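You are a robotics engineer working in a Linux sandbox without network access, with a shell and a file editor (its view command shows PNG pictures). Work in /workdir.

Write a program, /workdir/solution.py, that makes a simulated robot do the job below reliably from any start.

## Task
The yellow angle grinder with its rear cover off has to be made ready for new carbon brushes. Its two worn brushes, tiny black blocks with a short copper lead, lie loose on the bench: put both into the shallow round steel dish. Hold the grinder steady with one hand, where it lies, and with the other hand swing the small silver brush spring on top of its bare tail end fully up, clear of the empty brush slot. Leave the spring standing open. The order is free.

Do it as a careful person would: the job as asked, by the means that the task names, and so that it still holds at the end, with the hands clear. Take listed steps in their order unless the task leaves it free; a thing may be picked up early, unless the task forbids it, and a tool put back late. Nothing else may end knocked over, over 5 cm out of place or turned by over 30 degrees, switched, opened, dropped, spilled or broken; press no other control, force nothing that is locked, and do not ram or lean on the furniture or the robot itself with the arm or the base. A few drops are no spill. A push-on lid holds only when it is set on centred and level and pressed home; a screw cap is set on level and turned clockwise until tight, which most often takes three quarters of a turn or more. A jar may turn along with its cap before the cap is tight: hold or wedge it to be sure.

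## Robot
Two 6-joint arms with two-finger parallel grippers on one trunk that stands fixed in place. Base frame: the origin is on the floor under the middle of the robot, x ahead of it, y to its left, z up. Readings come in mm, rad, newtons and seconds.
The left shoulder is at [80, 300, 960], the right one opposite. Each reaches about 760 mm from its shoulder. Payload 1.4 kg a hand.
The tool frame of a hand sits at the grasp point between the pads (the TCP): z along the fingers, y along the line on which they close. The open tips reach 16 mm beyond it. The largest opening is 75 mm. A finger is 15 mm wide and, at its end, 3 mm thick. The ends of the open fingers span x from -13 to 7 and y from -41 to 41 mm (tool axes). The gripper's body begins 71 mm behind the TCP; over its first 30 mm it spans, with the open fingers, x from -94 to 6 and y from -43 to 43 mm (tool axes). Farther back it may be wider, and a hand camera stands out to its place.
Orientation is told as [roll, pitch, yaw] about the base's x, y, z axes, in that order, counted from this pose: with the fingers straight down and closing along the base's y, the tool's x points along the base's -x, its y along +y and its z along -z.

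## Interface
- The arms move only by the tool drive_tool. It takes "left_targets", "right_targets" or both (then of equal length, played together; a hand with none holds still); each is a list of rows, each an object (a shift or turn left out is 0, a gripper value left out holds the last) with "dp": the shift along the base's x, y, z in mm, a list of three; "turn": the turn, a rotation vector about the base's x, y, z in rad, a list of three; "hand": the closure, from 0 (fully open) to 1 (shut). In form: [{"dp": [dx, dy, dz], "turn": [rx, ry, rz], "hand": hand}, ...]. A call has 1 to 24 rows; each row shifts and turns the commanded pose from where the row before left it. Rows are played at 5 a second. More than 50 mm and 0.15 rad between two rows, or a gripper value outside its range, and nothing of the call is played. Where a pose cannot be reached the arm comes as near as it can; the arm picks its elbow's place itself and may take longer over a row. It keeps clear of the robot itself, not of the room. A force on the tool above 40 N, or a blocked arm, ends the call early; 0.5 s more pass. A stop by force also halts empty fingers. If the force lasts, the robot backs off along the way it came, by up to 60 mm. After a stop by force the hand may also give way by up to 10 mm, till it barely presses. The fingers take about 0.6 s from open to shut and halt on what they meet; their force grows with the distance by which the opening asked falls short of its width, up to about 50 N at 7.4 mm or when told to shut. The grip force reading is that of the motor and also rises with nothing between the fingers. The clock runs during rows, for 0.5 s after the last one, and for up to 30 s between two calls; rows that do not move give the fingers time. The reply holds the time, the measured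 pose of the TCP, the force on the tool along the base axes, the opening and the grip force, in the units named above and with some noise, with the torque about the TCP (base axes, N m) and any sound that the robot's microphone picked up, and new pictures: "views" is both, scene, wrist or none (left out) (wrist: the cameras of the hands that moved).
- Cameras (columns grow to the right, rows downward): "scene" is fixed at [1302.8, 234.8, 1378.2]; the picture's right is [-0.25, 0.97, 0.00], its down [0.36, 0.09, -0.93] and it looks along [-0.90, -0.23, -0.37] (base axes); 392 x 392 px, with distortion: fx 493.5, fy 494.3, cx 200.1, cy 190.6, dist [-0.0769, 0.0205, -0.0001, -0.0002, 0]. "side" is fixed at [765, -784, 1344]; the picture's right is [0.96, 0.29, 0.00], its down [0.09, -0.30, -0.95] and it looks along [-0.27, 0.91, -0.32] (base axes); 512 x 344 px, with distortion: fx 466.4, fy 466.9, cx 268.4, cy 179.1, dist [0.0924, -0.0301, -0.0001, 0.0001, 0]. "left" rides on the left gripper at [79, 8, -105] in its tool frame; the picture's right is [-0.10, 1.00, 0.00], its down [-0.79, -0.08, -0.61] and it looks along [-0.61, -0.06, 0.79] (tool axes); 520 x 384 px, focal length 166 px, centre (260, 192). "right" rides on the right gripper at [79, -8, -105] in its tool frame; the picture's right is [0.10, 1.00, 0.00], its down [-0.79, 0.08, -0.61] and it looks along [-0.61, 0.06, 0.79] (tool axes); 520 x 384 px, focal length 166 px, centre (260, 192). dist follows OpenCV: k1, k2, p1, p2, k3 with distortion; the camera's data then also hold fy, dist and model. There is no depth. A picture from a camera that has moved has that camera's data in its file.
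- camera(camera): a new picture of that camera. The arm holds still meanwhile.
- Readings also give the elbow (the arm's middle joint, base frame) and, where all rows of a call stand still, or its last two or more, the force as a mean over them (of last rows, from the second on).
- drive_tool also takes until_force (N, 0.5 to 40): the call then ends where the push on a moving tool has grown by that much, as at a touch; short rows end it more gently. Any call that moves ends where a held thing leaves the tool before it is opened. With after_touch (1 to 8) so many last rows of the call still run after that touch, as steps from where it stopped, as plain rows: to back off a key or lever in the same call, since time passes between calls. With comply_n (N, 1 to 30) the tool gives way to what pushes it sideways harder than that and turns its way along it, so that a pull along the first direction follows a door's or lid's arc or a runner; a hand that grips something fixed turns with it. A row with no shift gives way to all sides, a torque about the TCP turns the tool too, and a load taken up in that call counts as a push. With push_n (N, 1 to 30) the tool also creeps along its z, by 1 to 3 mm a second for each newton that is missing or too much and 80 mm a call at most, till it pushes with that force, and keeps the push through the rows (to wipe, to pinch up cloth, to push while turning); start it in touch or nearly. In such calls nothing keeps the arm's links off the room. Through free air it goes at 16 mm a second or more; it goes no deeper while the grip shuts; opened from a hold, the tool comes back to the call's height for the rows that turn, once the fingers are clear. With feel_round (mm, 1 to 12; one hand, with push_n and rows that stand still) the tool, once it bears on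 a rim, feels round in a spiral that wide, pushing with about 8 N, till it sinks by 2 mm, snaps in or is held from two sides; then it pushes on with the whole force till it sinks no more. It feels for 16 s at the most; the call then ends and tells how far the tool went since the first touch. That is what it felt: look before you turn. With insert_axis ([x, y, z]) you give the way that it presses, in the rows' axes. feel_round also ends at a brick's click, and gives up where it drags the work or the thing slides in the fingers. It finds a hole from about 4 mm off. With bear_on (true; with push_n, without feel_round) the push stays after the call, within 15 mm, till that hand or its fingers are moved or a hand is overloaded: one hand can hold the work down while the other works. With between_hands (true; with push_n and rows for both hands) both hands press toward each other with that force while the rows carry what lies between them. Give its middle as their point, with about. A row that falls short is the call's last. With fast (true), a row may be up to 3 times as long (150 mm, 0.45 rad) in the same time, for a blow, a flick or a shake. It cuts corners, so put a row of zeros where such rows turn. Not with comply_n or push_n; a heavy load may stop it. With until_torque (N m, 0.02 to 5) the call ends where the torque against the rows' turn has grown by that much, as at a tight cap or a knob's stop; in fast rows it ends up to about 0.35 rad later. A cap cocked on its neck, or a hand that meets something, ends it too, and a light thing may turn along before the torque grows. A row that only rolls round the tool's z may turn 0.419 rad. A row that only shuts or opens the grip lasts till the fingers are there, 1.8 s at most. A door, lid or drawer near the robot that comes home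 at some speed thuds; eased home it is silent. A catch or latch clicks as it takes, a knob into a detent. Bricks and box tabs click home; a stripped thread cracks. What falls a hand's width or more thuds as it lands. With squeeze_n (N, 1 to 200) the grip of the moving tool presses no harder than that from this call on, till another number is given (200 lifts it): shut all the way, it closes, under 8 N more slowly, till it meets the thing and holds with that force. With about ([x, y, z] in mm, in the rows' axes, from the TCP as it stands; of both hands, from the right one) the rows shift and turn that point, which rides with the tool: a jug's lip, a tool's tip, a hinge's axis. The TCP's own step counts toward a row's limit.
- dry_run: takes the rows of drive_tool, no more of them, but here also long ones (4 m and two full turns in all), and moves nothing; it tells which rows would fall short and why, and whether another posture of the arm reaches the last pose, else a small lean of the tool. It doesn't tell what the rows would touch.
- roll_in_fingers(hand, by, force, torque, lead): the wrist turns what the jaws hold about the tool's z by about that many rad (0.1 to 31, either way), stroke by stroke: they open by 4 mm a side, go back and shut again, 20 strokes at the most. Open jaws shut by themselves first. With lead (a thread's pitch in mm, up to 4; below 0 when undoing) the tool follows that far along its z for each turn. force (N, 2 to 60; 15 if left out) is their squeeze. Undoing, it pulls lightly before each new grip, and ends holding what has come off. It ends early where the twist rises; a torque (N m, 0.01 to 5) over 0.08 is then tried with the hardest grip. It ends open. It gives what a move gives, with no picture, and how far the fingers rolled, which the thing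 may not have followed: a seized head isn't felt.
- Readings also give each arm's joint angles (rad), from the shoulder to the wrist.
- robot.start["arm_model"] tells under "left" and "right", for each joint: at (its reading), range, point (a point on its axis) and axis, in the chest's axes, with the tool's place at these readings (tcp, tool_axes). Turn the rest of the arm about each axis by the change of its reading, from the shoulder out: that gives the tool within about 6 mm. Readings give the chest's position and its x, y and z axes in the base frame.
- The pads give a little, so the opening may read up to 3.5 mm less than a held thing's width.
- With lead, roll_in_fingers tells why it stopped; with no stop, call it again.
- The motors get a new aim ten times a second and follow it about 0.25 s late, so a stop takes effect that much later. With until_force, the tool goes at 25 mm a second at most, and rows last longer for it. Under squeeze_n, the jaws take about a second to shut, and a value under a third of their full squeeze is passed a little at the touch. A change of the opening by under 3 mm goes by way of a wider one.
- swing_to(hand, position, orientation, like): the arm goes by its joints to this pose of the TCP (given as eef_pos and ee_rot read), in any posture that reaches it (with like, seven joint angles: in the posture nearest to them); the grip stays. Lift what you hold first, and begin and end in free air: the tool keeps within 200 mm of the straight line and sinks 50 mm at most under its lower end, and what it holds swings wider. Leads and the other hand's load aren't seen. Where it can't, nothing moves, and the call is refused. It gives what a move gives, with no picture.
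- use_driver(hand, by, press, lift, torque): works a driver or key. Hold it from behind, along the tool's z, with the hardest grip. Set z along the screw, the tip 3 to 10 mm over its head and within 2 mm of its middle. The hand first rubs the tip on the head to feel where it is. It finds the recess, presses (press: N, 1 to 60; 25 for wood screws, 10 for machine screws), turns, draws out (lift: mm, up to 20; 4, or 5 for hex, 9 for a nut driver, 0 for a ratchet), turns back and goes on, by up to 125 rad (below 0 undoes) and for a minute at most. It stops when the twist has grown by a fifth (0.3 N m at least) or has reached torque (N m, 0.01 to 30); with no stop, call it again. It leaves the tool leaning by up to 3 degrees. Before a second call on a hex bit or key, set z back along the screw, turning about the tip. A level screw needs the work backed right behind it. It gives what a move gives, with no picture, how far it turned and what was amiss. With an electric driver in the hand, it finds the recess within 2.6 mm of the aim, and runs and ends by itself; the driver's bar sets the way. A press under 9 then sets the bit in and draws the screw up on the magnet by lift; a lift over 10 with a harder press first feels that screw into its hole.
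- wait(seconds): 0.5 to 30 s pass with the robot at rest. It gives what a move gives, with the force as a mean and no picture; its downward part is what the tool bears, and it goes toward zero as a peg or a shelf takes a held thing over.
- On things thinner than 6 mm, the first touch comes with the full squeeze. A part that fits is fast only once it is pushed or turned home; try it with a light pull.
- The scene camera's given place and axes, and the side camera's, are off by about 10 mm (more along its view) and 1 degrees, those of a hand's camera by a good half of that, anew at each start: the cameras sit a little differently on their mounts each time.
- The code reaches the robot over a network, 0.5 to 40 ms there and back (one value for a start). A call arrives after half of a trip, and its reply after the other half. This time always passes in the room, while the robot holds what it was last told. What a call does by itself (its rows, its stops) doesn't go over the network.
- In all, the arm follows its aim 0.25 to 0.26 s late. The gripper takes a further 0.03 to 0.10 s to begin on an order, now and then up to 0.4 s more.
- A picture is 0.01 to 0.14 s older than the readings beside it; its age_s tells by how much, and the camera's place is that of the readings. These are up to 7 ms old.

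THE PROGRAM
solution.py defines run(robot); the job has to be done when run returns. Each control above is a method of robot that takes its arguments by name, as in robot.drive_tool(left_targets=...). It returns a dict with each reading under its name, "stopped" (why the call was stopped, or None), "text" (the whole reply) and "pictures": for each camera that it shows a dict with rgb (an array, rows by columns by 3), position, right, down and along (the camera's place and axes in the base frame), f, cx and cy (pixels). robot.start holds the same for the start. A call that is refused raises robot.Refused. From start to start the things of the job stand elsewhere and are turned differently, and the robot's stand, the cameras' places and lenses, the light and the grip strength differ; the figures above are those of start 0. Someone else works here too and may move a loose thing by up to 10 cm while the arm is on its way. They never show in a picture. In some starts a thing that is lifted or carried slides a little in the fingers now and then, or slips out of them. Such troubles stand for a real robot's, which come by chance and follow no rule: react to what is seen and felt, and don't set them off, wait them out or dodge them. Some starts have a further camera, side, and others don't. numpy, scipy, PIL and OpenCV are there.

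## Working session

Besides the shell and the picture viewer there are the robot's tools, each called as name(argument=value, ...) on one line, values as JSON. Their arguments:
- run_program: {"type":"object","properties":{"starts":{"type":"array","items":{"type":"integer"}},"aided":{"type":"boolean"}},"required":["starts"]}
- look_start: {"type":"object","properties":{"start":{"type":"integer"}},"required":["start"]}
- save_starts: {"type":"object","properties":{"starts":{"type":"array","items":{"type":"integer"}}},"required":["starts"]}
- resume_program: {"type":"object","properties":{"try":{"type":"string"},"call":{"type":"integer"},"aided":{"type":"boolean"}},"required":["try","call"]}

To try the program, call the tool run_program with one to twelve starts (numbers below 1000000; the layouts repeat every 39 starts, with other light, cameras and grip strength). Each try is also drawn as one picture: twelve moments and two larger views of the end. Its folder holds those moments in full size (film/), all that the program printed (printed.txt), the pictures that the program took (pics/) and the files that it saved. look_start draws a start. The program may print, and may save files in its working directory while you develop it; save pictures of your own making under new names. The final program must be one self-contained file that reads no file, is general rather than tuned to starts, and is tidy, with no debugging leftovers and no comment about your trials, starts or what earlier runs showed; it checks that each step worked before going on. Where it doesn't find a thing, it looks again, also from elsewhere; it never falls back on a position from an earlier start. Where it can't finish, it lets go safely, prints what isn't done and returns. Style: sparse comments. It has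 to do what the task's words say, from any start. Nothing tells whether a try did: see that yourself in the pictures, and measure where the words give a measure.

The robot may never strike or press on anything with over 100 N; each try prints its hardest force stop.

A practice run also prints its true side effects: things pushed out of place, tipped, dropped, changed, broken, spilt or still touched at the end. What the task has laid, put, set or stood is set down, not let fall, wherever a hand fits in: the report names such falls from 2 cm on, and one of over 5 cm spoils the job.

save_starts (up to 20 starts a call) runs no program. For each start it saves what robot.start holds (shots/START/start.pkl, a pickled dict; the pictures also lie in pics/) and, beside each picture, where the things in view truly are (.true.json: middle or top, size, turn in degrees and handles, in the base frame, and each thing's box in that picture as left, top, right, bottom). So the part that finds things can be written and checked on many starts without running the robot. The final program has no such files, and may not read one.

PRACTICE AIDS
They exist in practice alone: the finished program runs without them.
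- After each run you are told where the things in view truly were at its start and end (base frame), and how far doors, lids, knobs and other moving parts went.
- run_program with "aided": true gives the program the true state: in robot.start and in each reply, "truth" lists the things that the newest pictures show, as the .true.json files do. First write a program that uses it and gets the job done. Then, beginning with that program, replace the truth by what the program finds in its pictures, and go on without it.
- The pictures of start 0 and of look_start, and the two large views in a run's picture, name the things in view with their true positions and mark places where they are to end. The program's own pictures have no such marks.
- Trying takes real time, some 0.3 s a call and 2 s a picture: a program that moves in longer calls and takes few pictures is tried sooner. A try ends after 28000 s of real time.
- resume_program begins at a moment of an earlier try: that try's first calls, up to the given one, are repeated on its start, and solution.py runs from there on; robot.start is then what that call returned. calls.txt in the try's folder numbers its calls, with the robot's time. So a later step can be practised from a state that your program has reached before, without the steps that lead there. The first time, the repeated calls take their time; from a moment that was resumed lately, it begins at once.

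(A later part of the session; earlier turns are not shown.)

```bash
cd /workdir; cat src/a_core.py src/b_room.py src/c_find.py
```

```text
"""Put the worn brushes into the dish, then hold the grinder and open its brush spring.

All lengths are in mm and all angles in rad.  The arms' readings are off by
several degrees, so each arm is calibrated against its own camera as it goes.
"""
import functools

import cv2
import numpy as np
from scipy import ndimage, signal, sparse
from scipy.optimize import least_squares, minimize
from scipy.sparse.csgraph import connected_components
from scipy.spatial import cKDTree
from scipy.spatial.transform import Rotation

UP = np.array([0.0, 0.0, 1.0])
FINGERS_DOWN = np.diag([-1.0, 1.0, -1.0])
MAX_OPENING, PUSH_OPENING, FINGER_SPHERES = 75.0, 26.0, 46
# Along a finger: z, half its thickness, and the x of its slanted edge.
FINGER_SECTIONS = [(13, 2, -7), (7, 2.5, -10), (0, 3.2, -13), (-8, 4, -20), (-17, 5, -30), (-27, 6.3, -42),
                   (-38, 7.7, -55), (-50, 9.2, -70), (-62, 11, -86)]
FINGERTIP_OUTLINE = np.array([[-5.5, 0, 14.3], [5.5, 0.3, 15.3], [5.5, 2.5, 15.3], [7.5, 6, -4.7]])

PINCH_POINT, PINCH_OPENINGS, TIP_END, TIP_HALF_WIDTH = np.array([0.5, 0, 12.0]), (12.0, 22.0), 15.5, 5.5
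DRAG_OPENING, DRAG_STROKE, DRAG_BOW = 30.0, 54.0, np.radians(7)
# The cost of a plan that cannot be carried out.
BARRED = 100.0

WORKSPACE = (260, -560), (900, 520)
# First looks of the right hand, mirrored for the left: bearing, reach and height; swing, lean and roll.
LOOKS = [(0.3, 350, 1120, -0.7, 1.3, -1.0), (0.1, 470, 1100, 0.6, 0.6, -1.2), (0.1, 510, 1110, 0.3, 0.6, -1.5),
         (0.0, 660, 1120, 0.5, 1.3, -1.1), (0.5, 540, 1110, -0.2, 0.8, -1.5), (0.45, 500, 1100, 0.0, 0.7, 0.0),
         (0.4, 510, 1120, -0.6, 0.7, 1.3), (0.7, 510, 1120, -0.3, 1.2, 1.5), (0.0, 380, 1110, 0.6, 0.7, 1.5)]
DISH_RADIUS, DISH_HEIGHT, DISH_FLOOR = 74.0, 41.0, 14.0
TRAVEL_GAP, RELEASE_HEIGHT, RELEASE_OPENING = 32.0, DISH_FLOOR + 16, 13.0
# Weights of the log colours, and the limits of their sum.
MATERIALS = {"brass": ([0.9, 0.7, -0.9], (-0.3, 1)), "brass on steel": ([0, 1, -1], (-0.1, 0.6)),
             "carbon": ([-1.2, -0.4, 0.6], (-0.1, 0.8)), "copper": ([1, -1.25, 0.25], (0, 1))}
# The brushes, from the middle of the terminal: the block's middle, its half size, and the course of the lead.
BRUSH_FORMS = [([-7.6, 0, -10.7], [4, 2.5, 2], [[-6.5, 0, -8.7], [-6.3, 0, -2.3], [-4.8, 0, -0.3], [-2.5, 0, 0]]),
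               ([-8.8, 0, -8.1], [5.3, 2.5, 4], [[-3.5, 0, -7.1], [-1.8, 0, -6.7], [-0.2, 0, -5.1], [0.2, 0, -2.5]])]
TERMINAL_HALF_SIZE = np.array([1.9, 2.4, 1.9])

# The grinder's frame: the origin is the top of the spring's post, y runs toward the gear head.
GRINDER_TILT, POST_HEIGHT = np.radians(8.6), 53.0
GRINDER_AXIS = np.array([-5.0, 0.0, -25.5])
BODY_SECTIONS = np.array([[-60, 17, 28], [-40, 18, 30], [-20, 20, 32], [15, 33, 33], [32, 33, 33],
                          [50, 33, 33], [68, 33, 33], [82, 33, 33], [114, 35, 42]], float)
BODY_END, HEAD_GRIP = 123.0, (-5, 182, -15)
SPRING_SHUT, SPRING_SWING, SPRING_LENGTH, SPRING_LEVEL = np.radians(-118.5), np.radians(80), 10.1, -0.5
SPRING_OPEN, PUSH_END, FINGERTIP_THICKNESS = np.radians(74), 7.3, 2.8
# Patches on top of the tail: x from and to, y from and to, z, and how much red they show.
HOLDER_PATCHES = [(-9, 0, -5.8, -5.7, -2.8, 1), (-9, 0, -15.8, -15.7, -2.8, 1), (-9, -8.9, -14.4, -6, -2.8, 1),
                  (-0.5, -0.4, -14.4, -6, -2.8, 1), (-7.15, -2, -13.8, -7, -2.8, 0), (-8.4, -1, -17.8, -17.7, -2.8, 0),
                  (-11, -10.9, -14.4, -6, -2.8, 0), (1.5, 1.6, -14.4, -6, -2.8, 0), (-0.3, 0, 0, 0.1, 0, 1)]
TAIL_PATCHES = HOLDER_PATCHES + [(-18.5, -16, -26, 1, -4.3, 1), (6, 8.5, -22, 1, -4.3, 1), (-20, 10, -27.5, -26, -7, 1),
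                                 (-13, 3, -22, -19, -6.8, 0), (-8, -4, -3, 0, -6, 0)]


class Failure(Exception):
    """A step could not be carried out."""


# ---------------------------------------------------------------- geometry

def turn(vector):
    return Rotation.from_rotvec(vector).as_matrix()


def turn_vector(matrix):
    return Rotation.from_matrix(matrix).as_rotvec()


def unit(v):
    return v / np.linalg.norm(v, axis=-1, keepdims=True)


def wrap(angle):
    return (angle + np.pi) % (2 * np.pi) - np.pi


def heading(angle):
    return np.stack([np.cos(angle), np.sin(angle), np.zeros_like(angle)], -1)


def skew(v):
    s = np.zeros(v.shape[:-1] + (3, 3))
    s[..., 0, 1], s[..., 0, 2], s[..., 1, 2] = -v[..., 2], v[..., 1], -v[..., 0]
    return s - np.swapaxes(s, -1, -2)


def grid(*axes):
    return np.stack(np.meshgrid(*axes, indexing="ij"), -1).reshape(-1, len(axes))


def box(middle, half_size, step):
    """Points that fill a box."""
    return middle + grid(*(np.linspace(-h, h, max(2, 1 + round(2 * h / step))) for h in half_size))


def polyline(corners):
    return np.vstack([np.linspace(a, b, 4, endpoint=False) for a, b in zip(corners, corners[1:])])


def attitude(azimuth, lean, roll=0.0):
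    """Tool axes with the fingers leaning out of the vertical toward the azimuth."""
    angles = np.stack(np.broadcast_arrays(azimuth, -np.asarray(lean), -np.asarray(roll)), -1)
    return Rotation.from_euler("ZYZ", angles).as_matrix() @ FINGERS_DOWN


# -------------------------------------------------------------------- arms

class Arm:
    """Kinematics of one arm, and what has been learnt about its errors."""

    BACKLASH = np.radians([0.13, 0, 0, 0, 0, 0])

    def __init__(self, start, name):
        self.name = name
        model = start["arm_model"][name]
        chest, axes = np.array(start["chest position"]), np.array(start["chest axes"])
        self.joints = [i for i, a in enumerate(model["axis"]) if np.any(a)]
        self.zero = np.array(model["at"])[self.joints]
        self.limits = np.array(model["range"])[self.joints]
        self.points = np.array(model["point"])[self.joints] @ axes + chest
        self.axes = unit(np.array(model["axis"])[self.joints] @ axes)
        self.tcp = np.array(model["tcp"]) @ axes + chest
        self.tool = turn(turn_vector((np.array(model["tool_axes"]) @ axes).T))
        p, a = self.points, self.axes
        wrist = p[5] + a[5] * ((p[4] - p[5]) @ a[5])
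        self.wrist_in_tool = (wrist - self.tcp) @ self.tool
        self.lengths = [np.linalg.norm(v) for v in (p[2] - p[1], p[3] - p[2], wrist - p[3])]
        self.shape_zero = self._shape(self.tcp, self.tool)[0]
        self.signs = np.sign([wrap(self._shape(*self.forward(self.zero + 0.05 * e)[:2])[0]
                                   - self.shape_zero) @ e for e in np.eye(6)])

        self.q, self.play = self.zero, np.zeros(6)
        self.read(start)
        self.play = np.zeros(6)
        picture = start["pictures"][name]
        position, rotation = self.forward(self.q)[:2]
        camera = turn(turn_vector(np.array([picture[k] for k in ("right", "down", "along")]).T))
        self.focal, self.centre = picture["f"], np.array([picture["cx"], picture["cy"]]) - 0.5
        self.picture_shape = picture["rgb"].shape[:2]
        self.lens_nominal = (picture["position"] - position) @ rotation, rotation.T @ camera
        # Joint offsets, sag under gravity, shift and turn of the camera on its mount.
        self.calibration = np.zeros(18)
        self.aim = self.home = self.q.copy()
        self.way, self.gripping = np.zeros(6), False

    def read(self, reply):
        self.position = np.array(reply[self.name + "_eef_pos"])
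        self.rotation = Rotation.from_euler("xyz", reply[self.name + "_ee_rot"]).as_matrix() @ FINGERS_DOWN
        self.opening = reply[self.name + "_gripper_width"]
        self.force = np.array(reply[self.name + "_force"])
        q = np.array(reply[self.name + "_joint angles"])[self.joints]
        position, rotation, points, axes = self.forward(q)
        jacobian = np.vstack([np.cross(axes, position - points).T / 0.1, axes.T / 1e-3, np.eye(6) / 1e-3])
        error = np.r_[(self.position - position) / 0.1, turn_vector(self.rotation @ rotation.T) / 1e-3, np.zeros(6)]
        q = q + np.linalg.lstsq(jacobian, error, rcond=None)[0]
        self.q, self.play = q, np.clip(self.play - (q - self.q), -self.BACKLASH, self.BACKLASH)

    def forward(self, q):
        """Tool position and axes, and each joint's point and axis."""
        rotation, shift, points, axes = np.eye(3), np.zeros(3), [], []
        for point, axis, step in zip(self.points, self.axes, turn(self.axes * (q - self.zero)[:, None])):
            points.append(rotation @ point + shift)
            axes.append(rotation @ axis)
            shift = shift + rotation @ (point - step @ point)
            rotation = rotation @ step
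        return rotation @ self.tcp + shift, rotation @ self.tool, np.array(points), np.array(axes)

    def _shape(self, position, rotation):
        """The six geometric angles of the arm for tool poses, and the cosine of the elbow's bend."""
        upper, fore, hand = self.lengths
        wrist = position + rotation @ self.wrist_in_tool - self.points[0]
        azimuth = np.arctan2(wrist[..., 1], wrist[..., 0])
        out, side = heading(azimuth), heading(azimuth + np.pi / 2)
        x, z = rotation[..., 0], rotation[..., 2]
        lean = np.arctan2((z * out).sum(-1), -z[..., 2])
        shoulder = self.points[1] - self.points[0]
        r = np.hypot(wrist[..., 0], wrist[..., 1]) - np.hypot(*shoulder[:2]) - hand * np.sin(lean)
        h = wrist[..., 2] - shoulder[2] + hand * np.cos(lean)
        stretch = (r * r + h * h - upper ** 2 - fore ** 2) / (2 * upper * fore)
        bend = np.arccos(np.clip(stretch, -1, 1))
        rise = np.arctan2(r, h) - np.arctan2(fore * np.sin(bend), upper + fore * np.cos(bend))
        across = unit(np.cross(side, z))
        roll = np.arctan2((x * np.cross(z, across)).sum(-1), (x * across).sum(-1))
        swing = np.arcsin(np.clip((z * side).sum(-1), -1, 1))
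        return np.stack([azimuth, rise, bend, np.pi - lean - rise - bend, swing, roll], -1), stretch

    def inverse(self, position, rotation):
        """Motor angles that truly bring the tool to these poses, and their margin to the arm's limits."""
        shape, stretch = self._shape(position, rotation)
        q = self.zero + self.signs * wrap(shape - self.shape_zero) - self.calibration[:6] - self.play
        if q.ndim == 1:
            q = q - self.calibration[6:12] * self.levers(q)
        margin = np.minimum(q - self.limits[:, 0], self.limits[:, 1] - q).min(-1)
        return q, np.minimum(margin, (0.975 - stretch) * 2)

    def levers(self, q):
        """How strongly the hand's weight loads each joint."""
        position, rotation, points, axes = self.forward(q)
        load = np.cross(position + rotation @ [-45.0, 0.0, -110.0] - points, -UP)
        return (load * axes).sum(1) / [400, 400, 400, 130, 55, 55]

    def true_angles(self, q):
        return q + self.calibration[:6] + self.calibration[6:12] * self.levers(q) + self.play

    def pose(self, q=None):
        return self.forward(self.true_angles(self.q if q is None else q))[:2]

    def locate(self, point):
        position, rotation = self.pose()
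        return position + rotation @ point

    def lens(self):
        """The camera's place and axes in the tool frame."""
        place, axes = self.lens_nominal
        return place + self.calibration[12:15], axes @ turn(self.calibration[15:])

    def free_mask(self, opening):
        """The part of the camera's picture that the hand itself does not hide."""
        mask, (place, axes) = np.full(self.picture_shape, 255, np.uint8), self.lens()
        finger = np.array([[8, -2, 18], [-8, -2, 18], [8, 5, 18], [12, 24, -62], [14, 22, -76], [-92, -4, -66]])
        parts = [grid([-95, 12], [-50, 50], [-88, -62]), grid([-80, -8], [-35, 35], [-150, -85])]
        for part in parts + [(finger + [0, opening / 2, 0]) * [1, side, 1] for side in (-1, 1)]:
            local = (part - place) @ axes
            pixels = local[:, :2] / np.maximum(local[:, 2:], 10) * self.focal + self.centre
            cv2.fillConvexPoly(mask, cv2.convexHull(pixels.round().astype(np.int32)), 0)
        return mask

    def raised(self, q, angle):
        """The same posture, lifted at the shoulder."""
        return q - angle * self.signs[1] * np.eye(6)[1]

    def reach(self, point):
        return np.hypot(*(point - self.points[0])[:2])

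    def azimuth(self, point):
        d = np.asarray(point) - self.points[0]
        return np.arctan2(d[..., 1], d[..., 0])


# ------------------------------------------------- pictures and calibration

class View:
    """A picture of a hand camera and the place it was taken from."""

    def __init__(self, arm, picture):
        self.arm, self.rgb, self.f, self.centre = arm, picture["rgb"], arm.focal, arm.centre
        self.q, self.opening, self.levers = arm.q + arm.play, arm.opening, arm.levers(arm.q)
        self.play = np.zeros(6)
        self.place()
        self.free = arm.free_mask(arm.opening)
        self.light = np.log(self.rgb.astype(np.float32).mean(2) + 10)

    def yellow(self):
        red, green, blue = cv2.split(self.rgb.astype(np.float32))
        return np.clip((np.minimum(red, 1.4 * green) - blue) / (red + 25) * 4 - 1.2, 0, 1)

    def contrast(self):
        """For each material, how much more like it each pixel is than its surroundings."""
        ratio = np.log((self.rgb + np.float32(10)) / (cv2.medianBlur(self.rgb, 41) + np.float32(10)))
        return {name: (ratio @ np.float32(weights)).clip(*limits) for name, (weights, limits) in MATERIALS.items()}

    def foreign(self):
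        """How surely each pixel shows something other than the bench around it."""
        small = cv2.resize(self.rgb, None, fx=0.25, fy=0.25, interpolation=cv2.INTER_AREA)
        bench = cv2.resize(cv2.medianBlur(small, 25), self.rgb.shape[1::-1])
        ratio = np.log((cv2.GaussianBlur(self.rgb.astype(np.float32), (0, 0), 0.6) + 4) / (bench + 4.0))
        blue, bright = ratio[..., 2] - ratio[..., 0], ratio.mean(2)
        sign = np.max([blue / 0.16, -blue / 0.35, np.abs(bright) / 0.8], 0).clip(0, 1)
        return ndimage.grey_closing(sign.astype(np.float32), 3)

    def place(self):
        """Update the pose; return its derivatives by the joints' play and by the calibration."""
        arm = self.arm
        q = self.q + arm.calibration[:6] + arm.calibration[6:12] * self.levers + self.play
        self.tool_position, self.tool_rotation, points, axes = arm.forward(q)
        place, lens = arm.lens()
        self.position = self.tool_position + self.tool_rotation @ place
        self.rotation = self.tool_rotation @ lens
        by_joint = np.vstack([np.cross(axes, self.position - points).T, axes.T])
        by_mount = np.zeros((6, 6))
        by_mount[:3, :3], by_mount[3:, 3:] = self.tool_rotation, self.rotation
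        return by_joint, np.hstack([by_joint, by_joint * self.levers, by_mount])

    def project(self, points):
        local = (points - self.position) @ self.rotation
        depth = np.maximum(local[..., 2:], 1e-3)
< truncated lines 295-582 >
...cal, -1, 0)
        distances = [np.maximum(np.hypot(x, z) - radius, np.maximum(a - y, y - b))
                     for a, b, radius in ((-80, 0, 25), (0, 100, 33), (100, 205, 41))]
        return np.min(distances + [np.maximum(np.hypot(x, y - 175) - 64, z + 18)], 0)

    def from_dish(self, points):
        radius, height = np.linalg.norm(points[..., :2] - self.dish[:2], axis=-1), points[..., 2] - self.bench
        wall = np.interp(height, [DISH_FLOOR, DISH_HEIGHT], [DISH_RADIUS - 13, DISH_RADIUS])
        return np.hypot(np.abs(radius - wall), np.maximum(height - DISH_HEIGHT, 0)) - 2

    def from_clutter(self, points):
        cells = (points - [*self.area.corner, self.bench + 4]) / self.STEP
        return ndimage.map_coordinates(self.distance, np.moveaxis(cells, -1, 0), order=1, mode="nearest")

    def on_bench(self, point):
        return ndimage.map_coordinates(self.bare, np.c_[(point[:2] - self.area.corner) / self.STEP], order=0)[0] > 0.15

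    def gaps(self, points, allowance=0):
        return np.min([self.from_grinder(points), self.from_dish(points), self.from_clutter(points) + allowance], 0)

    def in_sight(self, target, eyes):
        """Whether nothing stands between the target and each of the eyes."""
        return self.gaps(target + unit(eyes - target)[:, None] * np.c_[np.arange(24, 110, 6)]).min(1) > 3
# ------------------------------------------------------------ finding things

def climb(score, best, steps, rounds=8, tries=150):
    """Maximise a score, which takes many guesses at once, by ever smaller random steps."""
    rng = np.random.default_rng(0)
    for k in range(rounds):
        guesses = np.vstack([best, best + rng.normal(size=(tries, len(best))) * steps * 0.65 ** k])
        scores = score(guesses)
        best = guesses[scores.argmax()]
    return best, scores.max()


def peaks(image, area, spacing, count):
    """The cells of the highest local maxima."""
    cells = np.argwhere(image == ndimage.maximum_filter(image, int(spacing / area.step) | 1))
    return [tuple(c) for c in cells[np.argsort(-image[tuple(cells.T)])[:count]]]


def blend(views, image, area, height, prior=0.1, treat=lambda plane: plane):
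    """The mean of the views' images on a level plane; near and steep views count most."""
    total, weights = 0, prior
    for view in views:
        plane, seen = view.on_plane(image(view), area, height)
        drop = max(view.position[2] - height, 1)
        distance = np.hypot(area.distance(view.position), drop)
        weight = cv2.erode(seen.astype(np.uint8), np.ones((5, 5))) * drop / distance * (200 / distance) ** 2
        total, weights = total + treat(plane) * weight, weights + weight
    return total / weights


def find_dish(views, area, bench):
    """The middle of the dish's rim, and the share of the rim that shows as an edge."""
    def edges(plane):
        across, along = np.gradient(area.blur(plane, 1.5), area.step)
        slope = across + 1j * along
        return slope ** 2 / (area.blur(np.abs(slope) ** 2, 3) + 1e-4)

    reach = (DISH_RADIUS + 6) // area.step * area.step
    offset = Area([-reach] * 2, [reach] * 2, area.step).xy @ [1, 1j]
    ring = np.exp(-(np.abs(offset) - DISH_RADIUS) ** 2 / 8)
    ring = ring * np.exp(-2j * np.angle(offset)) / ring.sum()
    best = (None, 0)
    for height in bench + DISH_HEIGHT + np.arange(-4, 5, 2):
        score = signal.fftconvolve(blend(views, lambda v: v.light, area, height, treat=edges), ring, "same").real
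        if score.max() > best[1]:
            best = np.r_[area.xy.reshape(-1, 2)[score.argmax()], height], score.max()
    return best


def grinder_axes(yaw):
    return Rotation.from_euler("ZX", np.stack([yaw, np.full_like(yaw, GRINDER_TILT)], -1)).as_matrix()


def on_grinder(pose, points):
    """Points of the grinder's own frame in the room, for one or many poses (x, y, z, yaw)."""
    return np.asarray(points) @ np.swapaxes(grinder_axes(pose[..., 3]), -1, -2) + pose[..., None, :3]


def body_score(views, poses, gap):
    """How well the yellow in the pictures ends at the outline that the grinder's body would have."""
    y, inner, outer = BODY_SECTIONS.T
    middles = on_grinder(poses, np.outer(np.r_[y, BODY_END], [0, 1, 0]) + GRINDER_AXIS)
    axis, total, weights = grinder_axes(poses[:, 3])[:, None, :, 1], 0, 1.0
    for view in views:
        side = np.cross(axis, view.position - middles)
        distance, side = np.linalg.norm(side, axis=-1, keepdims=True), unit(side)
        facing, pairs = np.cross(side, axis), []
        for radius, end in ((inner - gap, -gap), (outer + gap, gap)):
            cosine = np.minimum(radius[:, None] / distance[:, :-1], 1)
            near = middles[:, :-1] + radius[:, None] * cosine * facing[:, :-1]
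            wide = radius[:, None] * np.sqrt(1 - cosine ** 2) * side[:, :-1]
            flange = middles[:, -1:] + end * axis + 35 * facing[:, -1:] + np.c_[[-15, -5, 5, 15]] * side[:, -1:]
            pairs.append(np.hstack([near + wide, near - wide, flange]))
        yellow, seen = view.sample(np.array(pairs), view.yellow)
        weight = seen.all(0) * (200 / np.linalg.norm(pairs[0] - view.position, axis=-1)) ** 2
        total, weights = total + weight * (yellow[0] - yellow[1]), weights + weight
    return (total / weights).mean(1)


def find_grinder(views, area, bench):
    """The pose of the grinder by its yellow body, and how well it fits."""
    yellow = area.blur(blend(views, lambda v: v.yellow, area, bench + 55), 15)
    fits = []
    for cell in peaks(yellow, area, 80, 4):
        along, yaw = grid([20, 50, 80, 110], np.arange(-np.pi, np.pi, 0.2)).T
        guesses = np.c_[np.r_[area.xy[cell], bench + POST_HEIGHT] - along[:, None] * heading(yaw + np.pi / 2), yaw]
        for guess in guesses[np.argsort(-body_score(views, guesses, 14))[:4]]:
            fits.append(climb(lambda poses: body_score(views, poses, 10), guess, [12, 12, 0, 0.12], 4, 60))
    pose = max(fits, key=lambda fit: fit[1])[0]
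    return climb(lambda poses: body_score(views, poses, 2.5), pose, [4, 4, 2, 0.04])


def tail_score(views, poses, patches):
    """How well the red in the pictures correlates with that of patches on the tail."""
    points = [grid(np.arange(x0, x1, 1.2), np.arange(y0, y1, 1.2), [z], [red]) for x0, x1, y0, y1, z, red in patches]
    points, expected = np.hsplit(np.vstack(points), [3])
    total = 0
    for view in views:
        red, seen = view.sample(on_grinder(poses, points), np.sqrt(view.rgb[..., 0], dtype=np.float32))
        count = seen.sum(1, keepdims=True) + 1e-6
        a, b = (seen * (v - (v * seen).sum(1, keepdims=True) / count) for v in (red, expected.T))
        total = total + (a * b).sum(1) / np.sqrt((a * a).sum(1) * (b * b).sum(1) + 1e-6) * seen.mean(1)
    return total / len(views)


def fit_tail(views, pose, doubt=5.0):
    """The grinder's pose from close pictures of its brush holder, and how well the holder fits."""
    pose = climb(lambda poses: tail_score(views, poses, TAIL_PATCHES), pose, [doubt, doubt, 2, 0], 5, 400)[0]
    return climb(lambda poses: tail_score(views, poses, HOLDER_PATCHES), pose, [0.8, 0.8, 0.8, 0], 6)


def spring_angle(views, pose):
    """How far the spring stands open, by the silver line of its arm, and how clearly that line shows."""
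    angles = np.radians(np.arange(-6.0, 87))
    out, across = heading(SPRING_SHUT + angles)[:, None], heading(SPRING_SHUT + angles + np.pi / 2)[:, None]
    line, total = out * np.c_[np.arange(4.5, SPRING_LENGTH, 0.7)] + SPRING_LEVEL * UP, 0
    for view in views:
        own = climb(lambda poses: tail_score([view], poses, HOLDER_PATCHES), pose, [0.7, 0.7, 0, 0], 5, 60)[0]
        (middle, *beside), seen = view.sample(on_grinder(own, np.array([line + k * across for k in (0, -1.6, 1.6)])),
                                              np.log(view.rgb[..., 2] + np.float32(25)))
        total = total + (seen.all(0) * (middle - np.max(beside, 0))).mean(1)
    return angles[total.argmax()], total.max() / len(views)


def spots(image, area, size, reach, rank):
    """How far the image stands out from a ring round each cell, of which the highest rank - 1 places may be taken."""
    image = area.blur(image, size)
    shifts = np.round(reach * heading(np.arange(12) * np.pi / 6)[:, :2] / area.step)
    ring = np.sort([ndimage.shift(image, shift, order=0, mode="nearest") for shift in shifts], 0)
    return image - ring[-rank].clip(0)


def find_brushes(views, area, bench, count=8):
    """Places where a brass terminal shows beside a carbon block, as (score, terminal), the best first."""
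    heights = bench + np.arange(2, 17, 1.5)
    brass = np.array([spots(blend(views, lambda v: v.contrast["brass"], area, h, 0.2), area, 1, 8, 1) for h in heights])
    carbon = spots(blend(views, lambda v: v.contrast["carbon"], area, bench + 2.5, 0.2), area, 1.5, 11, 2)
    alone = (1.1 - 1.5 * area.blur(blend(views, lambda v: v.yellow, area, bench + 10), 12)).clip(0.2, 1)
    found = []
    for cell in peaks(brass.max(0), area, 18, 8 * count):
        column, block = brass[(...,) + cell], carbon[area.distance(area.xy[cell]) < 14].max()
        score = np.sqrt(max(column.max(), 0) * max(block, 0)) * alone[cell]
        found.append((score, np.r_[area.xy[cell], heights[column.argmax()]]))
    return sorted(found, key=lambda f: -f[0])[:count]


def placed(poses, points):
    """Points of a thing in the room, for one or many poses (x, y, z, yaw, pitch, roll)."""
    return points @ np.swapaxes(Rotation.from_euler("ZYX", poses[..., 3:]).as_matrix(), -1, -2) + poses[..., None, :3]


def brush_score(views, poses, form):
    """How well the pictures show a brush of this form at the poses."""
    def shown(points, image):
        values, seen = map(np.array, zip(*(view.sample(placed(poses, points), image(view)) for view in views)))
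        return np.where(seen, values, np.nan)

    middle, half_size, lead = map(np.array, form)
    block = np.nan_to_num(np.fmin.reduce(shown(box(middle, half_size - 0.5, 1.7), lambda v: v.foreign)) - 0.75).mean(1)
    terminal = shown(box(0, TERMINAL_HALF_SIZE - 0.4, 1.3), lambda v: v.contrast["brass"] + 0.5 * v.foreign)
    copper = shown(polyline(lead), lambda v: v.contrast["copper"])
    return (block * (0.6 + half_size.prod() / 70) + np.nan_to_num(terminal).mean((0, 2))
            + 2.5 * np.nan_to_num(copper).mean((0, 2)))


def carve(views, points):
    """How surely each point is solid: in no picture does the bench show behind it."""
    foreign, seen = map(np.array, zip(*(view.sample(points, view.foreign) for view in views)))
    return np.where(seen, foreign, 1).min(0) * (seen.sum(0) >= 2)


class Brush:
    """A brush as fitted to close pictures, how much the thing is like one, and the solid points of things near it."""

    def __init__(self, views, place, bench):
        self.brass, terminal = find_brushes(views, Area(place - 30, place + 30, 0.5), bench, 3)[0]
        points = box(np.r_[terminal[:2], bench + 10], [25, 25, 8.75], 1.25)
        solid = carve(views, points)
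        near = (solid > 0.6) & (np.linalg.norm(points - terminal, axis=1) < 3.5)
        self._fit(views, points[near].mean(0) if near.sum() > 8 else terminal, bench)
        distance, raised = cKDTree(self.points).query(points)[0], points[:, 2] > self.floor + 2.5
        self.others = points[(solid > 0.95) & (distance > 3.5) & raised]

        # Other things have brass tabs too, but on a bulky body and with no copper lead.
        shell = raised & (np.abs(distance - 5) < 1.5) & (np.linalg.norm(points - self.grips[1], axis=1) < 12)
        bulk = (solid[shell] > 0.6).sum() / max(shell.sum(), 1)
        lead = points[np.abs(np.linalg.norm(points - self.terminal, axis=1) - 4.7) < 2.3]
        copper = np.sort([np.multiply(*view.sample(lead, view.contrast["copper"])) for view in views], 0)[-2].max()
        block = carve(views, box(self.grips[1], [1.5] * 3, 1.5)).mean()
        signs = block / 0.7, copper / 0.08, (0.17 + min(copper, 0.15) - bulk) / 0.12
        self.likeness = self.brass * np.clip(min(signs), 0, 1) ** 2
        print("[%.2f bulk %.2f copper %.2f block %.2f]" % (self.brass, bulk, copper, block), end=" ")  #dbg

    def _fit(self, views, terminal, bench):
        angles = np.arange(24) * np.pi / 12
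        rests = np.vstack([grid(angles, angles, [0]), grid(angles, [0], [-np.pi / 2, np.pi / 2])])
        fits = []
        for form in BRUSH_FORMS:
            middle, half_size, lead = form
            outline = np.vstack([box(0, TERMINAL_HALF_SIZE, 4), box(middle, half_size, 3),
                                 polyline(lead) + [0, 0.8, 0], polyline(lead) - [0, 0.8, 0]])
            poses = np.c_[np.tile(terminal, (len(rests), 1)), rests]
            afloat = np.abs(placed(poses, outline)[..., 2].min(1) - bench)
            poses = poses[afloat <= max(7, afloat.min())]
            for pose in poses[np.argsort(0.17 * (poses[:, 4] != 0) - brush_score(views, poses, form))[:3]]:
                pose, fit = climb(lambda p: brush_score(views, p, form), pose, [0.7, 0.7, 0.7, 0.1, 0, 0], 5, 60)
                fits.append((fit - 0.17 * (pose[4] != 0), pose, form, outline))
        _, self.pose, self.form, outline = max(fits, key=lambda fit: fit[0])
        self.terminal, self.points = self.pose[:3], placed(self.pose, outline)
        self.grips = placed(self.pose, np.array([[0, 0, 0], self.form[0]]))
        self.floor = (2 * self.points[:, 2].min() + bench) / 3

    def sight(self, view):
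        """How far from its place the brush shows, across the line of sight, and how clearly."""
        along = unit(self.terminal - view.position)
        side = unit(np.cross(along, view.rotation[:, 1]))
        across = np.c_[[side, np.cross(along, side)], np.zeros((2, 3))]

        def score(shifts):
            return brush_score([view], self.pose + shifts @ across, self.form)

        shifts = grid(np.arange(-6, 6.1), np.arange(-6, 6.1))
        shift, fit = climb(score, shifts[score(shifts).argmax()], 0.5, 4, 40)
        return shift @ across[:, :3], fit


def count_terminals(views, dish, bench):
    """The number of brass terminals that show in the dish."""
    points = grid(np.arange(-66.0, 67), np.arange(-66.0, 67), np.arange(1, 20, 1.5))
    points = points[np.hypot(*points.T[:2]) < 66] + [*dish[:2], bench + DISH_FLOOR]
    blurs = [1.1 * view.f / np.linalg.norm(view.position - dish) for view in views]
    brass = np.array([np.multiply(*view.sample(points, cv2.GaussianBlur(view.contrast["brass on steel"], (0, 0), blur)))
                      for view, blur in zip(views, blurs)])
    for count in range(2):
        score = (brass.mean(0) + np.sort(brass, 0)[-2]) / 2
        print("%.2f" % score.max(), (points[score.argmax()] - dish).round(), end=" ")  #dbg
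        if score.max() < 0.18:
            return count
        best = points[score.argmax()]
        for values, view in zip(brass, views):
            values[np.linalg.norm(np.cross(points - best, unit(best - view.position)), axis=1) < 7] = 0
    return 2
```

```bash
cd /workdir; sed -n 228,504p src/a_core.py
```

```text
            local = (part - place) @ axes
            pixels = local[:, :2] / np.maximum(local[:, 2:], 10) * self.focal + self.centre
            cv2.fillConvexPoly(mask, cv2.convexHull(pixels.round().astype(np.int32)), 0)
        return mask

    def raised(self, q, angle):
        """The same posture, lifted at the shoulder."""
        return q - angle * self.signs[1] * np.eye(6)[1]

    def reach(self, point):
        return np.hypot(*(point - self.points[0])[:2])

    def azimuth(self, point):
        d = np.asarray(point) - self.points[0]
        return np.arctan2(d[..., 1], d[..., 0])


# ------------------------------------------------- pictures and calibration

class View:
    """A picture of a hand camera and the place it was taken from."""

    def __init__(self, arm, picture):
        self.arm, self.rgb, self.f, self.centre = arm, picture["rgb"], arm.focal, arm.centre
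        self.q, self.opening, self.levers = arm.q + arm.play, arm.opening, arm.levers(arm.q)
        self.play = np.zeros(6)
        self.place()
        self.free = arm.free_mask(arm.opening)
        self.light = np.log(self.rgb.astype(np.float32).mean(2) + 10)

    def yellow(self):
        red, green, blue = cv2.split(self.rgb.astype(np.float32))
        return np.clip((np.minimum(red, 1.4 * green) - blue) / (red + 25) * 4 - 1.2, 0, 1)

    def contrast(self):
        """For each material, how much more like it each pixel is than its surroundings."""
        ratio = np.log((self.rgb + np.float32(10)) / (cv2.medianBlur(self.rgb, 41) + np.float32(10)))
        return {name: (ratio @ np.float32(weights)).clip(*limits) for name, (weights, limits) in MATERIALS.items()}

    def foreign(self):
        """How surely each pixel shows something other than the bench around it."""
        small = cv2.resize(self.rgb, None, fx=0.25, fy=0.25, interpolation=cv2.INTER_AREA)
        bench = cv2.resize(cv2.medianBlur(small, 25), self.rgb.shape[1::-1])
        ratio = np.log((cv2.GaussianBlur(self.rgb.astype(np.float32), (0, 0), 0.6) + 4) / (bench + 4.0))
        blue, bright = ratio[..., 2] - ratio[..., 0], ratio.mean(2)
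        sign = np.max([blue / 0.16, -blue / 0.35, np.abs(bright) / 0.8], 0).clip(0, 1)
        return ndimage.grey_closing(sign.astype(np.float32), 3)

    def place(self):
        """Update the pose; return its derivatives by the joints' play and by the calibration."""
        arm = self.arm
        q = self.q + arm.calibration[:6] + arm.calibration[6:12] * self.levers + self.play
        self.tool_position, self.tool_rotation, points, axes = arm.forward(q)
        place, lens = arm.lens()
        self.position = self.tool_position + self.tool_rotation @ place
        self.rotation = self.tool_rotation @ lens
        by_joint = np.vstack([np.cross(axes, self.position - points).T, axes.T])
        by_mount = np.zeros((6, 6))
        by_mount[:3, :3], by_mount[3:, 3:] = self.tool_rotation, self.rotation
        return by_joint, np.hstack([by_joint, by_joint * self.levers, by_mount])

    def project(self, points):
        local = (points - self.position) @ self.rotation
        depth = np.maximum(local[..., 2:], 1e-3)
        return local[..., :2] / depth * self.f + self.centre

    def rays(self, pixels):
        plane = (pixels - self.centre) / self.f
        return unit(np.concatenate([plane, np.ones_like(plane[..., :1])], -1) @ self.rotation.T)

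    def sample(self, points, image=None):
        """Values of the picture at these points, and whether each point is in sight."""
        pixels = self.project(points).astype(np.float32)
        flat = pixels.reshape(-1, 2)
        padded = np.pad(flat, ((0, -len(flat) % 1024), (0, 0))).reshape(-1, 1024, 2)
        image = self.rgb if image is None else image
        values = cv2.remap(image, padded, None, cv2.INTER_LINEAR, borderMode=cv2.BORDER_REPLICATE)
        seen = cv2.remap(self.free, padded, None, cv2.INTER_LINEAR).ravel()[:len(flat)] == 255
        values = values.reshape((-1,) + image.shape[2:])[:len(flat)]
        return values.reshape(pixels.shape[:-1] + image.shape[2:]), seen.reshape(pixels.shape[:-1])

    def on_plane(self, image, area, height):
        """The picture as it falls on a level area (rows along x), and where that area is in sight."""
        (x, y), step = area.corner, area.step
        to_room = np.array([[0, step, x], [step, 0, y], [0, 0, height]]) - np.outer(self.position, UP)
        lens = np.array([[self.f, 0, self.centre[0]], [0, self.f, self.centre[1]], [0, 0, 1]])
        warp = lens @ self.rotation.T @ to_room
        values, free = (cv2.warpPerspective(i, warp, area.shape[::-1], flags=cv2.INTER_LINEAR | cv2.WARP_INVERSE_MAP)
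                        for i in (image, self.free))
        rows, columns = np.ogrid[:area.shape[0], :area.shape[1]]
        return values, (free == 255) & (warp[2, 0] * columns + warp[2, 1] * rows + warp[2, 2] > 15)


class Area:
    """A grid of cells over the bench."""

    def __init__(self, low, high, step):
        self.corner, self.step = np.array(low[:2], float), step
        self.shape = tuple(int(n) + 1 for n in (np.array(high[:2]) - self.corner) / step)
        self.xy = self.corner + step * np.moveaxis(np.indices(self.shape), 0, -1)

    def distance(self, point):
        return np.hypot(self.xy[..., 0] - point[0], self.xy[..., 1] - point[1])

    def blur(self, image, size):
        return cv2.GaussianBlur(np.asarray(image, np.float32), (0, 0), size / self.step)


class Survey:
    """Bundle adjustment of features, camera poses and the arms' calibration."""

    PLAY = np.radians([0.07, 0.04, 0.04, 0.06, 0.1, 0.1])
    SPREAD = np.r_[np.radians([1.5, 0.7, 0.7, 3, 2, 2]), np.radians([1e-3, 0.4, 0.3, 0.4, 0.2, 0.1]),
                   5, 5, 5, np.radians([0.6, 0.6, 0.2])]

    def __init__(self, arms):
        self.arms = arms
        self.sift = cv2.SIFT_create(1500, contrastThreshold=0.012, edgeThreshold=8, enable_precise_upscale=True)
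        self.mean = np.zeros(18 * len(arms))
        self.information = np.diag(np.tile(self.SPREAD, len(arms)) ** -2.0)
        self.learnt = self.information
        self.restart()

    def restart(self):
        """Forget the features but keep what they told about the arms."""
        self.mean = np.concatenate([arm.calibration for arm in self.arms])
        self.information = self.learnt
        self.views, self.links, self.first = [], [], [0]

    def add(self, view):
        grey = cv2.cvtColor(view.rgb, cv2.COLOR_RGB2GRAY)
        grey = (255 * (grey / 255.0) ** 0.7).astype(np.uint8)
        keys, words = self.sift.detectAndCompute(grey, cv2.erode(view.free, np.ones((21, 21), np.uint8)))
        view.pixels = np.array([k.pt for k in keys]).reshape(-1, 2)
        view.words = np.sqrt(words / words.sum(1, keepdims=True)) if keys else np.zeros((0, 128))
        gaps = [np.linalg.norm(v.position - view.position) + 150 * np.linalg.norm(v.rotation - view.rotation)
                for v in self.views]
        for i in np.argsort(gaps)[:8]:
            self.links.append(self._match(self.views[i], view) + [self.first[i], self.first[-1]])
        self.views.append(view)
        self.first.append(self.first[-1] + len(view.pixels))

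    def sight_fingers(self, arm):
        """Pin the camera on its mount by where the open fingertips show in its pictures."""
        views = [v for v in self.views if v.arm is arm and v.opening > MAX_OPENING - 2]
        bright = np.percentile([v.rgb.mean(2) for v in views], 80, axis=0)
        image = ndimage.gaussian_filter(np.log(np.minimum(bright, np.percentile(bright, 60)) + 10), 0.7)
        view, k = views[0], 18 * self.arms.index(arm) + 12
        shifts = grid(np.arange(-7, 7, 0.1), np.arange(-7, 7, 0.1))
        for side in (-1, 1):
            outline = (FINGERTIP_OUTLINE + [0, MAX_OPENING / 2, 0]) * [1, side, 1]
            corners = view.project(view.tool_position + outline @ view.tool_rotation.T)
            contrast = np.zeros(len(shifts))
            for a, b in zip(corners, corners[1:]):
                normal = unit((b - a)[::-1] * [1, -1])
                normal *= np.sign(normal @ (a + b - 2 * corners.mean(0)))
                for point in np.linspace(a, b, 9)[1:-1]:
                    outside, inside = (ndimage.map_coordinates(image, (point + n + shifts).T[::-1], order=1)
                                       for n in (normal, -normal))
                    contrast += (outside - inside) / 21
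            if contrast.max() < 0.12:
                continue
            place, axes = arm.lens()
            local = (outline[1] - place) @ axes
            by_local = np.c_[np.eye(2), -local[:2] / local[2]] * view.f / local[2]
            jacobian = np.zeros((2, len(self.mean)))
            jacobian[:, k:k + 6] = by_local @ np.hstack([-axes.T, skew(local)])
            self._observe(jacobian, shifts[contrast.argmax()], 0.4)

    def level(self, slope):
        """Use the knowledge that the bench, which shows with this slope, is level."""
        jacobian = np.zeros((2, len(self.mean)))
        for view in self.views:
            k = 18 * self.arms.index(view.arm)
            jacobian[:, k:k + 18] += view.place()[1][3:5] / len(self.views)
        self._observe(jacobian, np.array([-slope[1], slope[0]]), 0.001)

    def _observe(self, jacobian, error, spread):
        error = error + jacobian @ (np.concatenate([arm.calibration for arm in self.arms]) - self.mean)
        self.information = self.information + jacobian.T @ jacobian / spread ** 2
        self.mean = self.mean + np.linalg.solve(self.information, jacobian.T @ error / spread ** 2)

    @staticmethod
    def _match(a, b):
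        none = np.zeros((0, 2), int)
        if min(len(a.words), len(b.words)) < 15:
            return none
        likeness = a.words @ b.words.T
        second, best = np.partition(likeness, -2, axis=1)[:, -2:].T
        j = likeness.argmax(1)
        i = np.nonzero((likeness.argmax(0)[j] == np.arange(len(j))) & (1 - best < 0.62 * (1 - second)) & (best > 0.9))[0]
        j = j[i]
        ra, rb, base = a.rays(a.pixels[i]), b.rays(b.pixels[j]), b.position - a.position
        plausible = np.linalg.norm(ra - rb, axis=1) < 0.15 + np.linalg.norm(base) / 50
        if np.linalg.norm(base) > 30:
            plausible &= (np.abs((unit(np.cross(base, ra)) * rb).sum(1)) < 0.15) & ((ra - rb) @ unit(base) > -0.15)
        i, j = i[plausible], j[plausible]
        if len(i) < 15:
            return none
        _, good = cv2.findEssentialMat((a.pixels[i] - a.centre) / a.f, (b.pixels[j] - b.centre) / b.f,
                                       np.eye(3), cv2.RANSAC, 0.999, 1 / a.f)
        return none if good is None or good.sum() < 14 else np.c_[i, j][good.ravel() > 0]

    def _tracks(self):
        """For each sighting of a feature: its view, its track and its pixel."""
        links, total = np.vstack(self.links), self.first[-1]
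        label = connected_components(sparse.coo_matrix((np.ones(len(links)), links.T), (total, total)), False)[1]
        view = np.repeat(np.arange(len(self.views)), np.diff(self.first))
        keep = np.unique(label * len(self.views) + view, return_index=True)[1]
        keep = keep[np.bincount(label[keep])[label[keep]] >= 2]
        track = np.unique(label[keep], return_inverse=True)[1]
        return view[keep], track, np.vstack([(v.pixels - v.centre) / v.f for v in self.views])[keep]

    def solve(self, rounds=4, doubt=1.5):
        """Refine everything; doubt is the pixel error still believed in the first round."""
        views, n = self.views, len(self.views)
        if not sum(map(len, self.links)):
            return
        index, track, seen = self._tracks()
        count, focal = track.max() + 1, views[0].f
        anchor = np.unique(track, return_index=True)[1]
        origin = np.array([v.position for v in views])[index[anchor]]
        basis = np.array([v.rotation for v in views])[index[anchor]]
        # Each feature is a direction from its first camera and an inverse depth.
        state = np.c_[seen[anchor], np.full(count, 1e-3)]

        def blocks(jacobian, columns, width):
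            return sparse.bsr_matrix((jacobian, columns, np.arange(len(columns) + 1)),
                                     shape=(2 * len(columns), width * jacobian.shape[2])).tocsr()

        for step in range(-3, rounds):
            chain = np.zeros((6 * n, 6 * n + len(self.mean)))
            for i, v in enumerate(views):
                k, rows = 6 * n + 18 * self.arms.index(v.arm), slice(6 * i, 6 * i + 6)
                chain[rows, rows], chain[rows, k:k + 18] = v.place()
            axes = np.array([v.rotation.T for v in views])[index]
            base = origin[track] - np.array([v.position for v in views])[index]
            by_state = np.concatenate([basis[track][:, :, :2], base[:, :, None]], 2)
            ray = np.einsum("nij,nj->ni", by_state, state[track]) + basis[track][:, :, 2]
            local = np.einsum("nij,nj->ni", axes, ray)
            depth = np.maximum(local[:, 2:], 0.05)
            error = (seen - local[:, :2] / depth) * focal
            size = np.linalg.norm(error, axis=1)
            scale = max(0.6, doubt * 0.7 ** step) * (30 if step == -3 else 1)
            weight = ((local[:, 2] > 0.05) / np.sqrt(1 + (size / scale) ** 2) / 0.4)[:, None]
            by_ray = (axes[:, :2] - local[:, :2, None] / depth[:, None] * axes[:, 2:]) * (weight * focal / depth)[:, None]
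            by_point, residual = by_ray @ by_state, (error * weight).ravel()
            normal = np.tile(np.diag([1.0, 1.0, 1e4]), (count, 1, 1))
            np.add.at(normal, track, by_point.transpose(0, 2, 1) @ by_point)
            inverse = sparse.bsr_matrix((np.linalg.inv(normal), np.arange(count), np.arange(count + 1))).tocsr()
            points = blocks(by_point, track, count)
            pull = points.T @ residual
            if step >= 0:
                cameras = blocks(np.concatenate([-by_ray * state[track, 2, None, None], by_ray @ skew(ray)], 2), index, n)
                mixed = cameras.T @ points
                reduced = (cameras.T @ cameras - mixed @ inverse @ mixed.T).toarray()
                prior = np.diag(np.r_[np.tile(self.PLAY, n) ** -2.0, np.zeros(len(self.mean))])
                prior[6 * n:, 6 * n:] = self.information
                away = np.concatenate([v.play for v in views] + [arm.calibration for arm in self.arms])
                away[6 * n:] -= self.mean
                covariance = np.linalg.inv(chain.T @ reduced @ chain + prior)
                change = covariance @ (chain.T @ (cameras.T @ residual - mixed @ (inverse @ pull)) - prior @ away)
                pull = pull - mixed.T @ (chain @ change)
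                for v, d in zip(views, change[:6 * n].reshape(-1, 6)):
                    v.play += d
                for arm, d in zip(self.arms, change[6 * n:].reshape(-1, 18)):
                    arm.calibration += d
            state += (inverse @ pull).reshape(-1, 3)
            state[:, 2] = state[:, 2].clip(-1e-4, 0.04)

        self.learnt = np.linalg.inv(covariance[6 * n:, 6 * n:])
        for i, v in enumerate(views):
            v.place()
            v.support = int(((index == i) & (size < 1)).sum())
```

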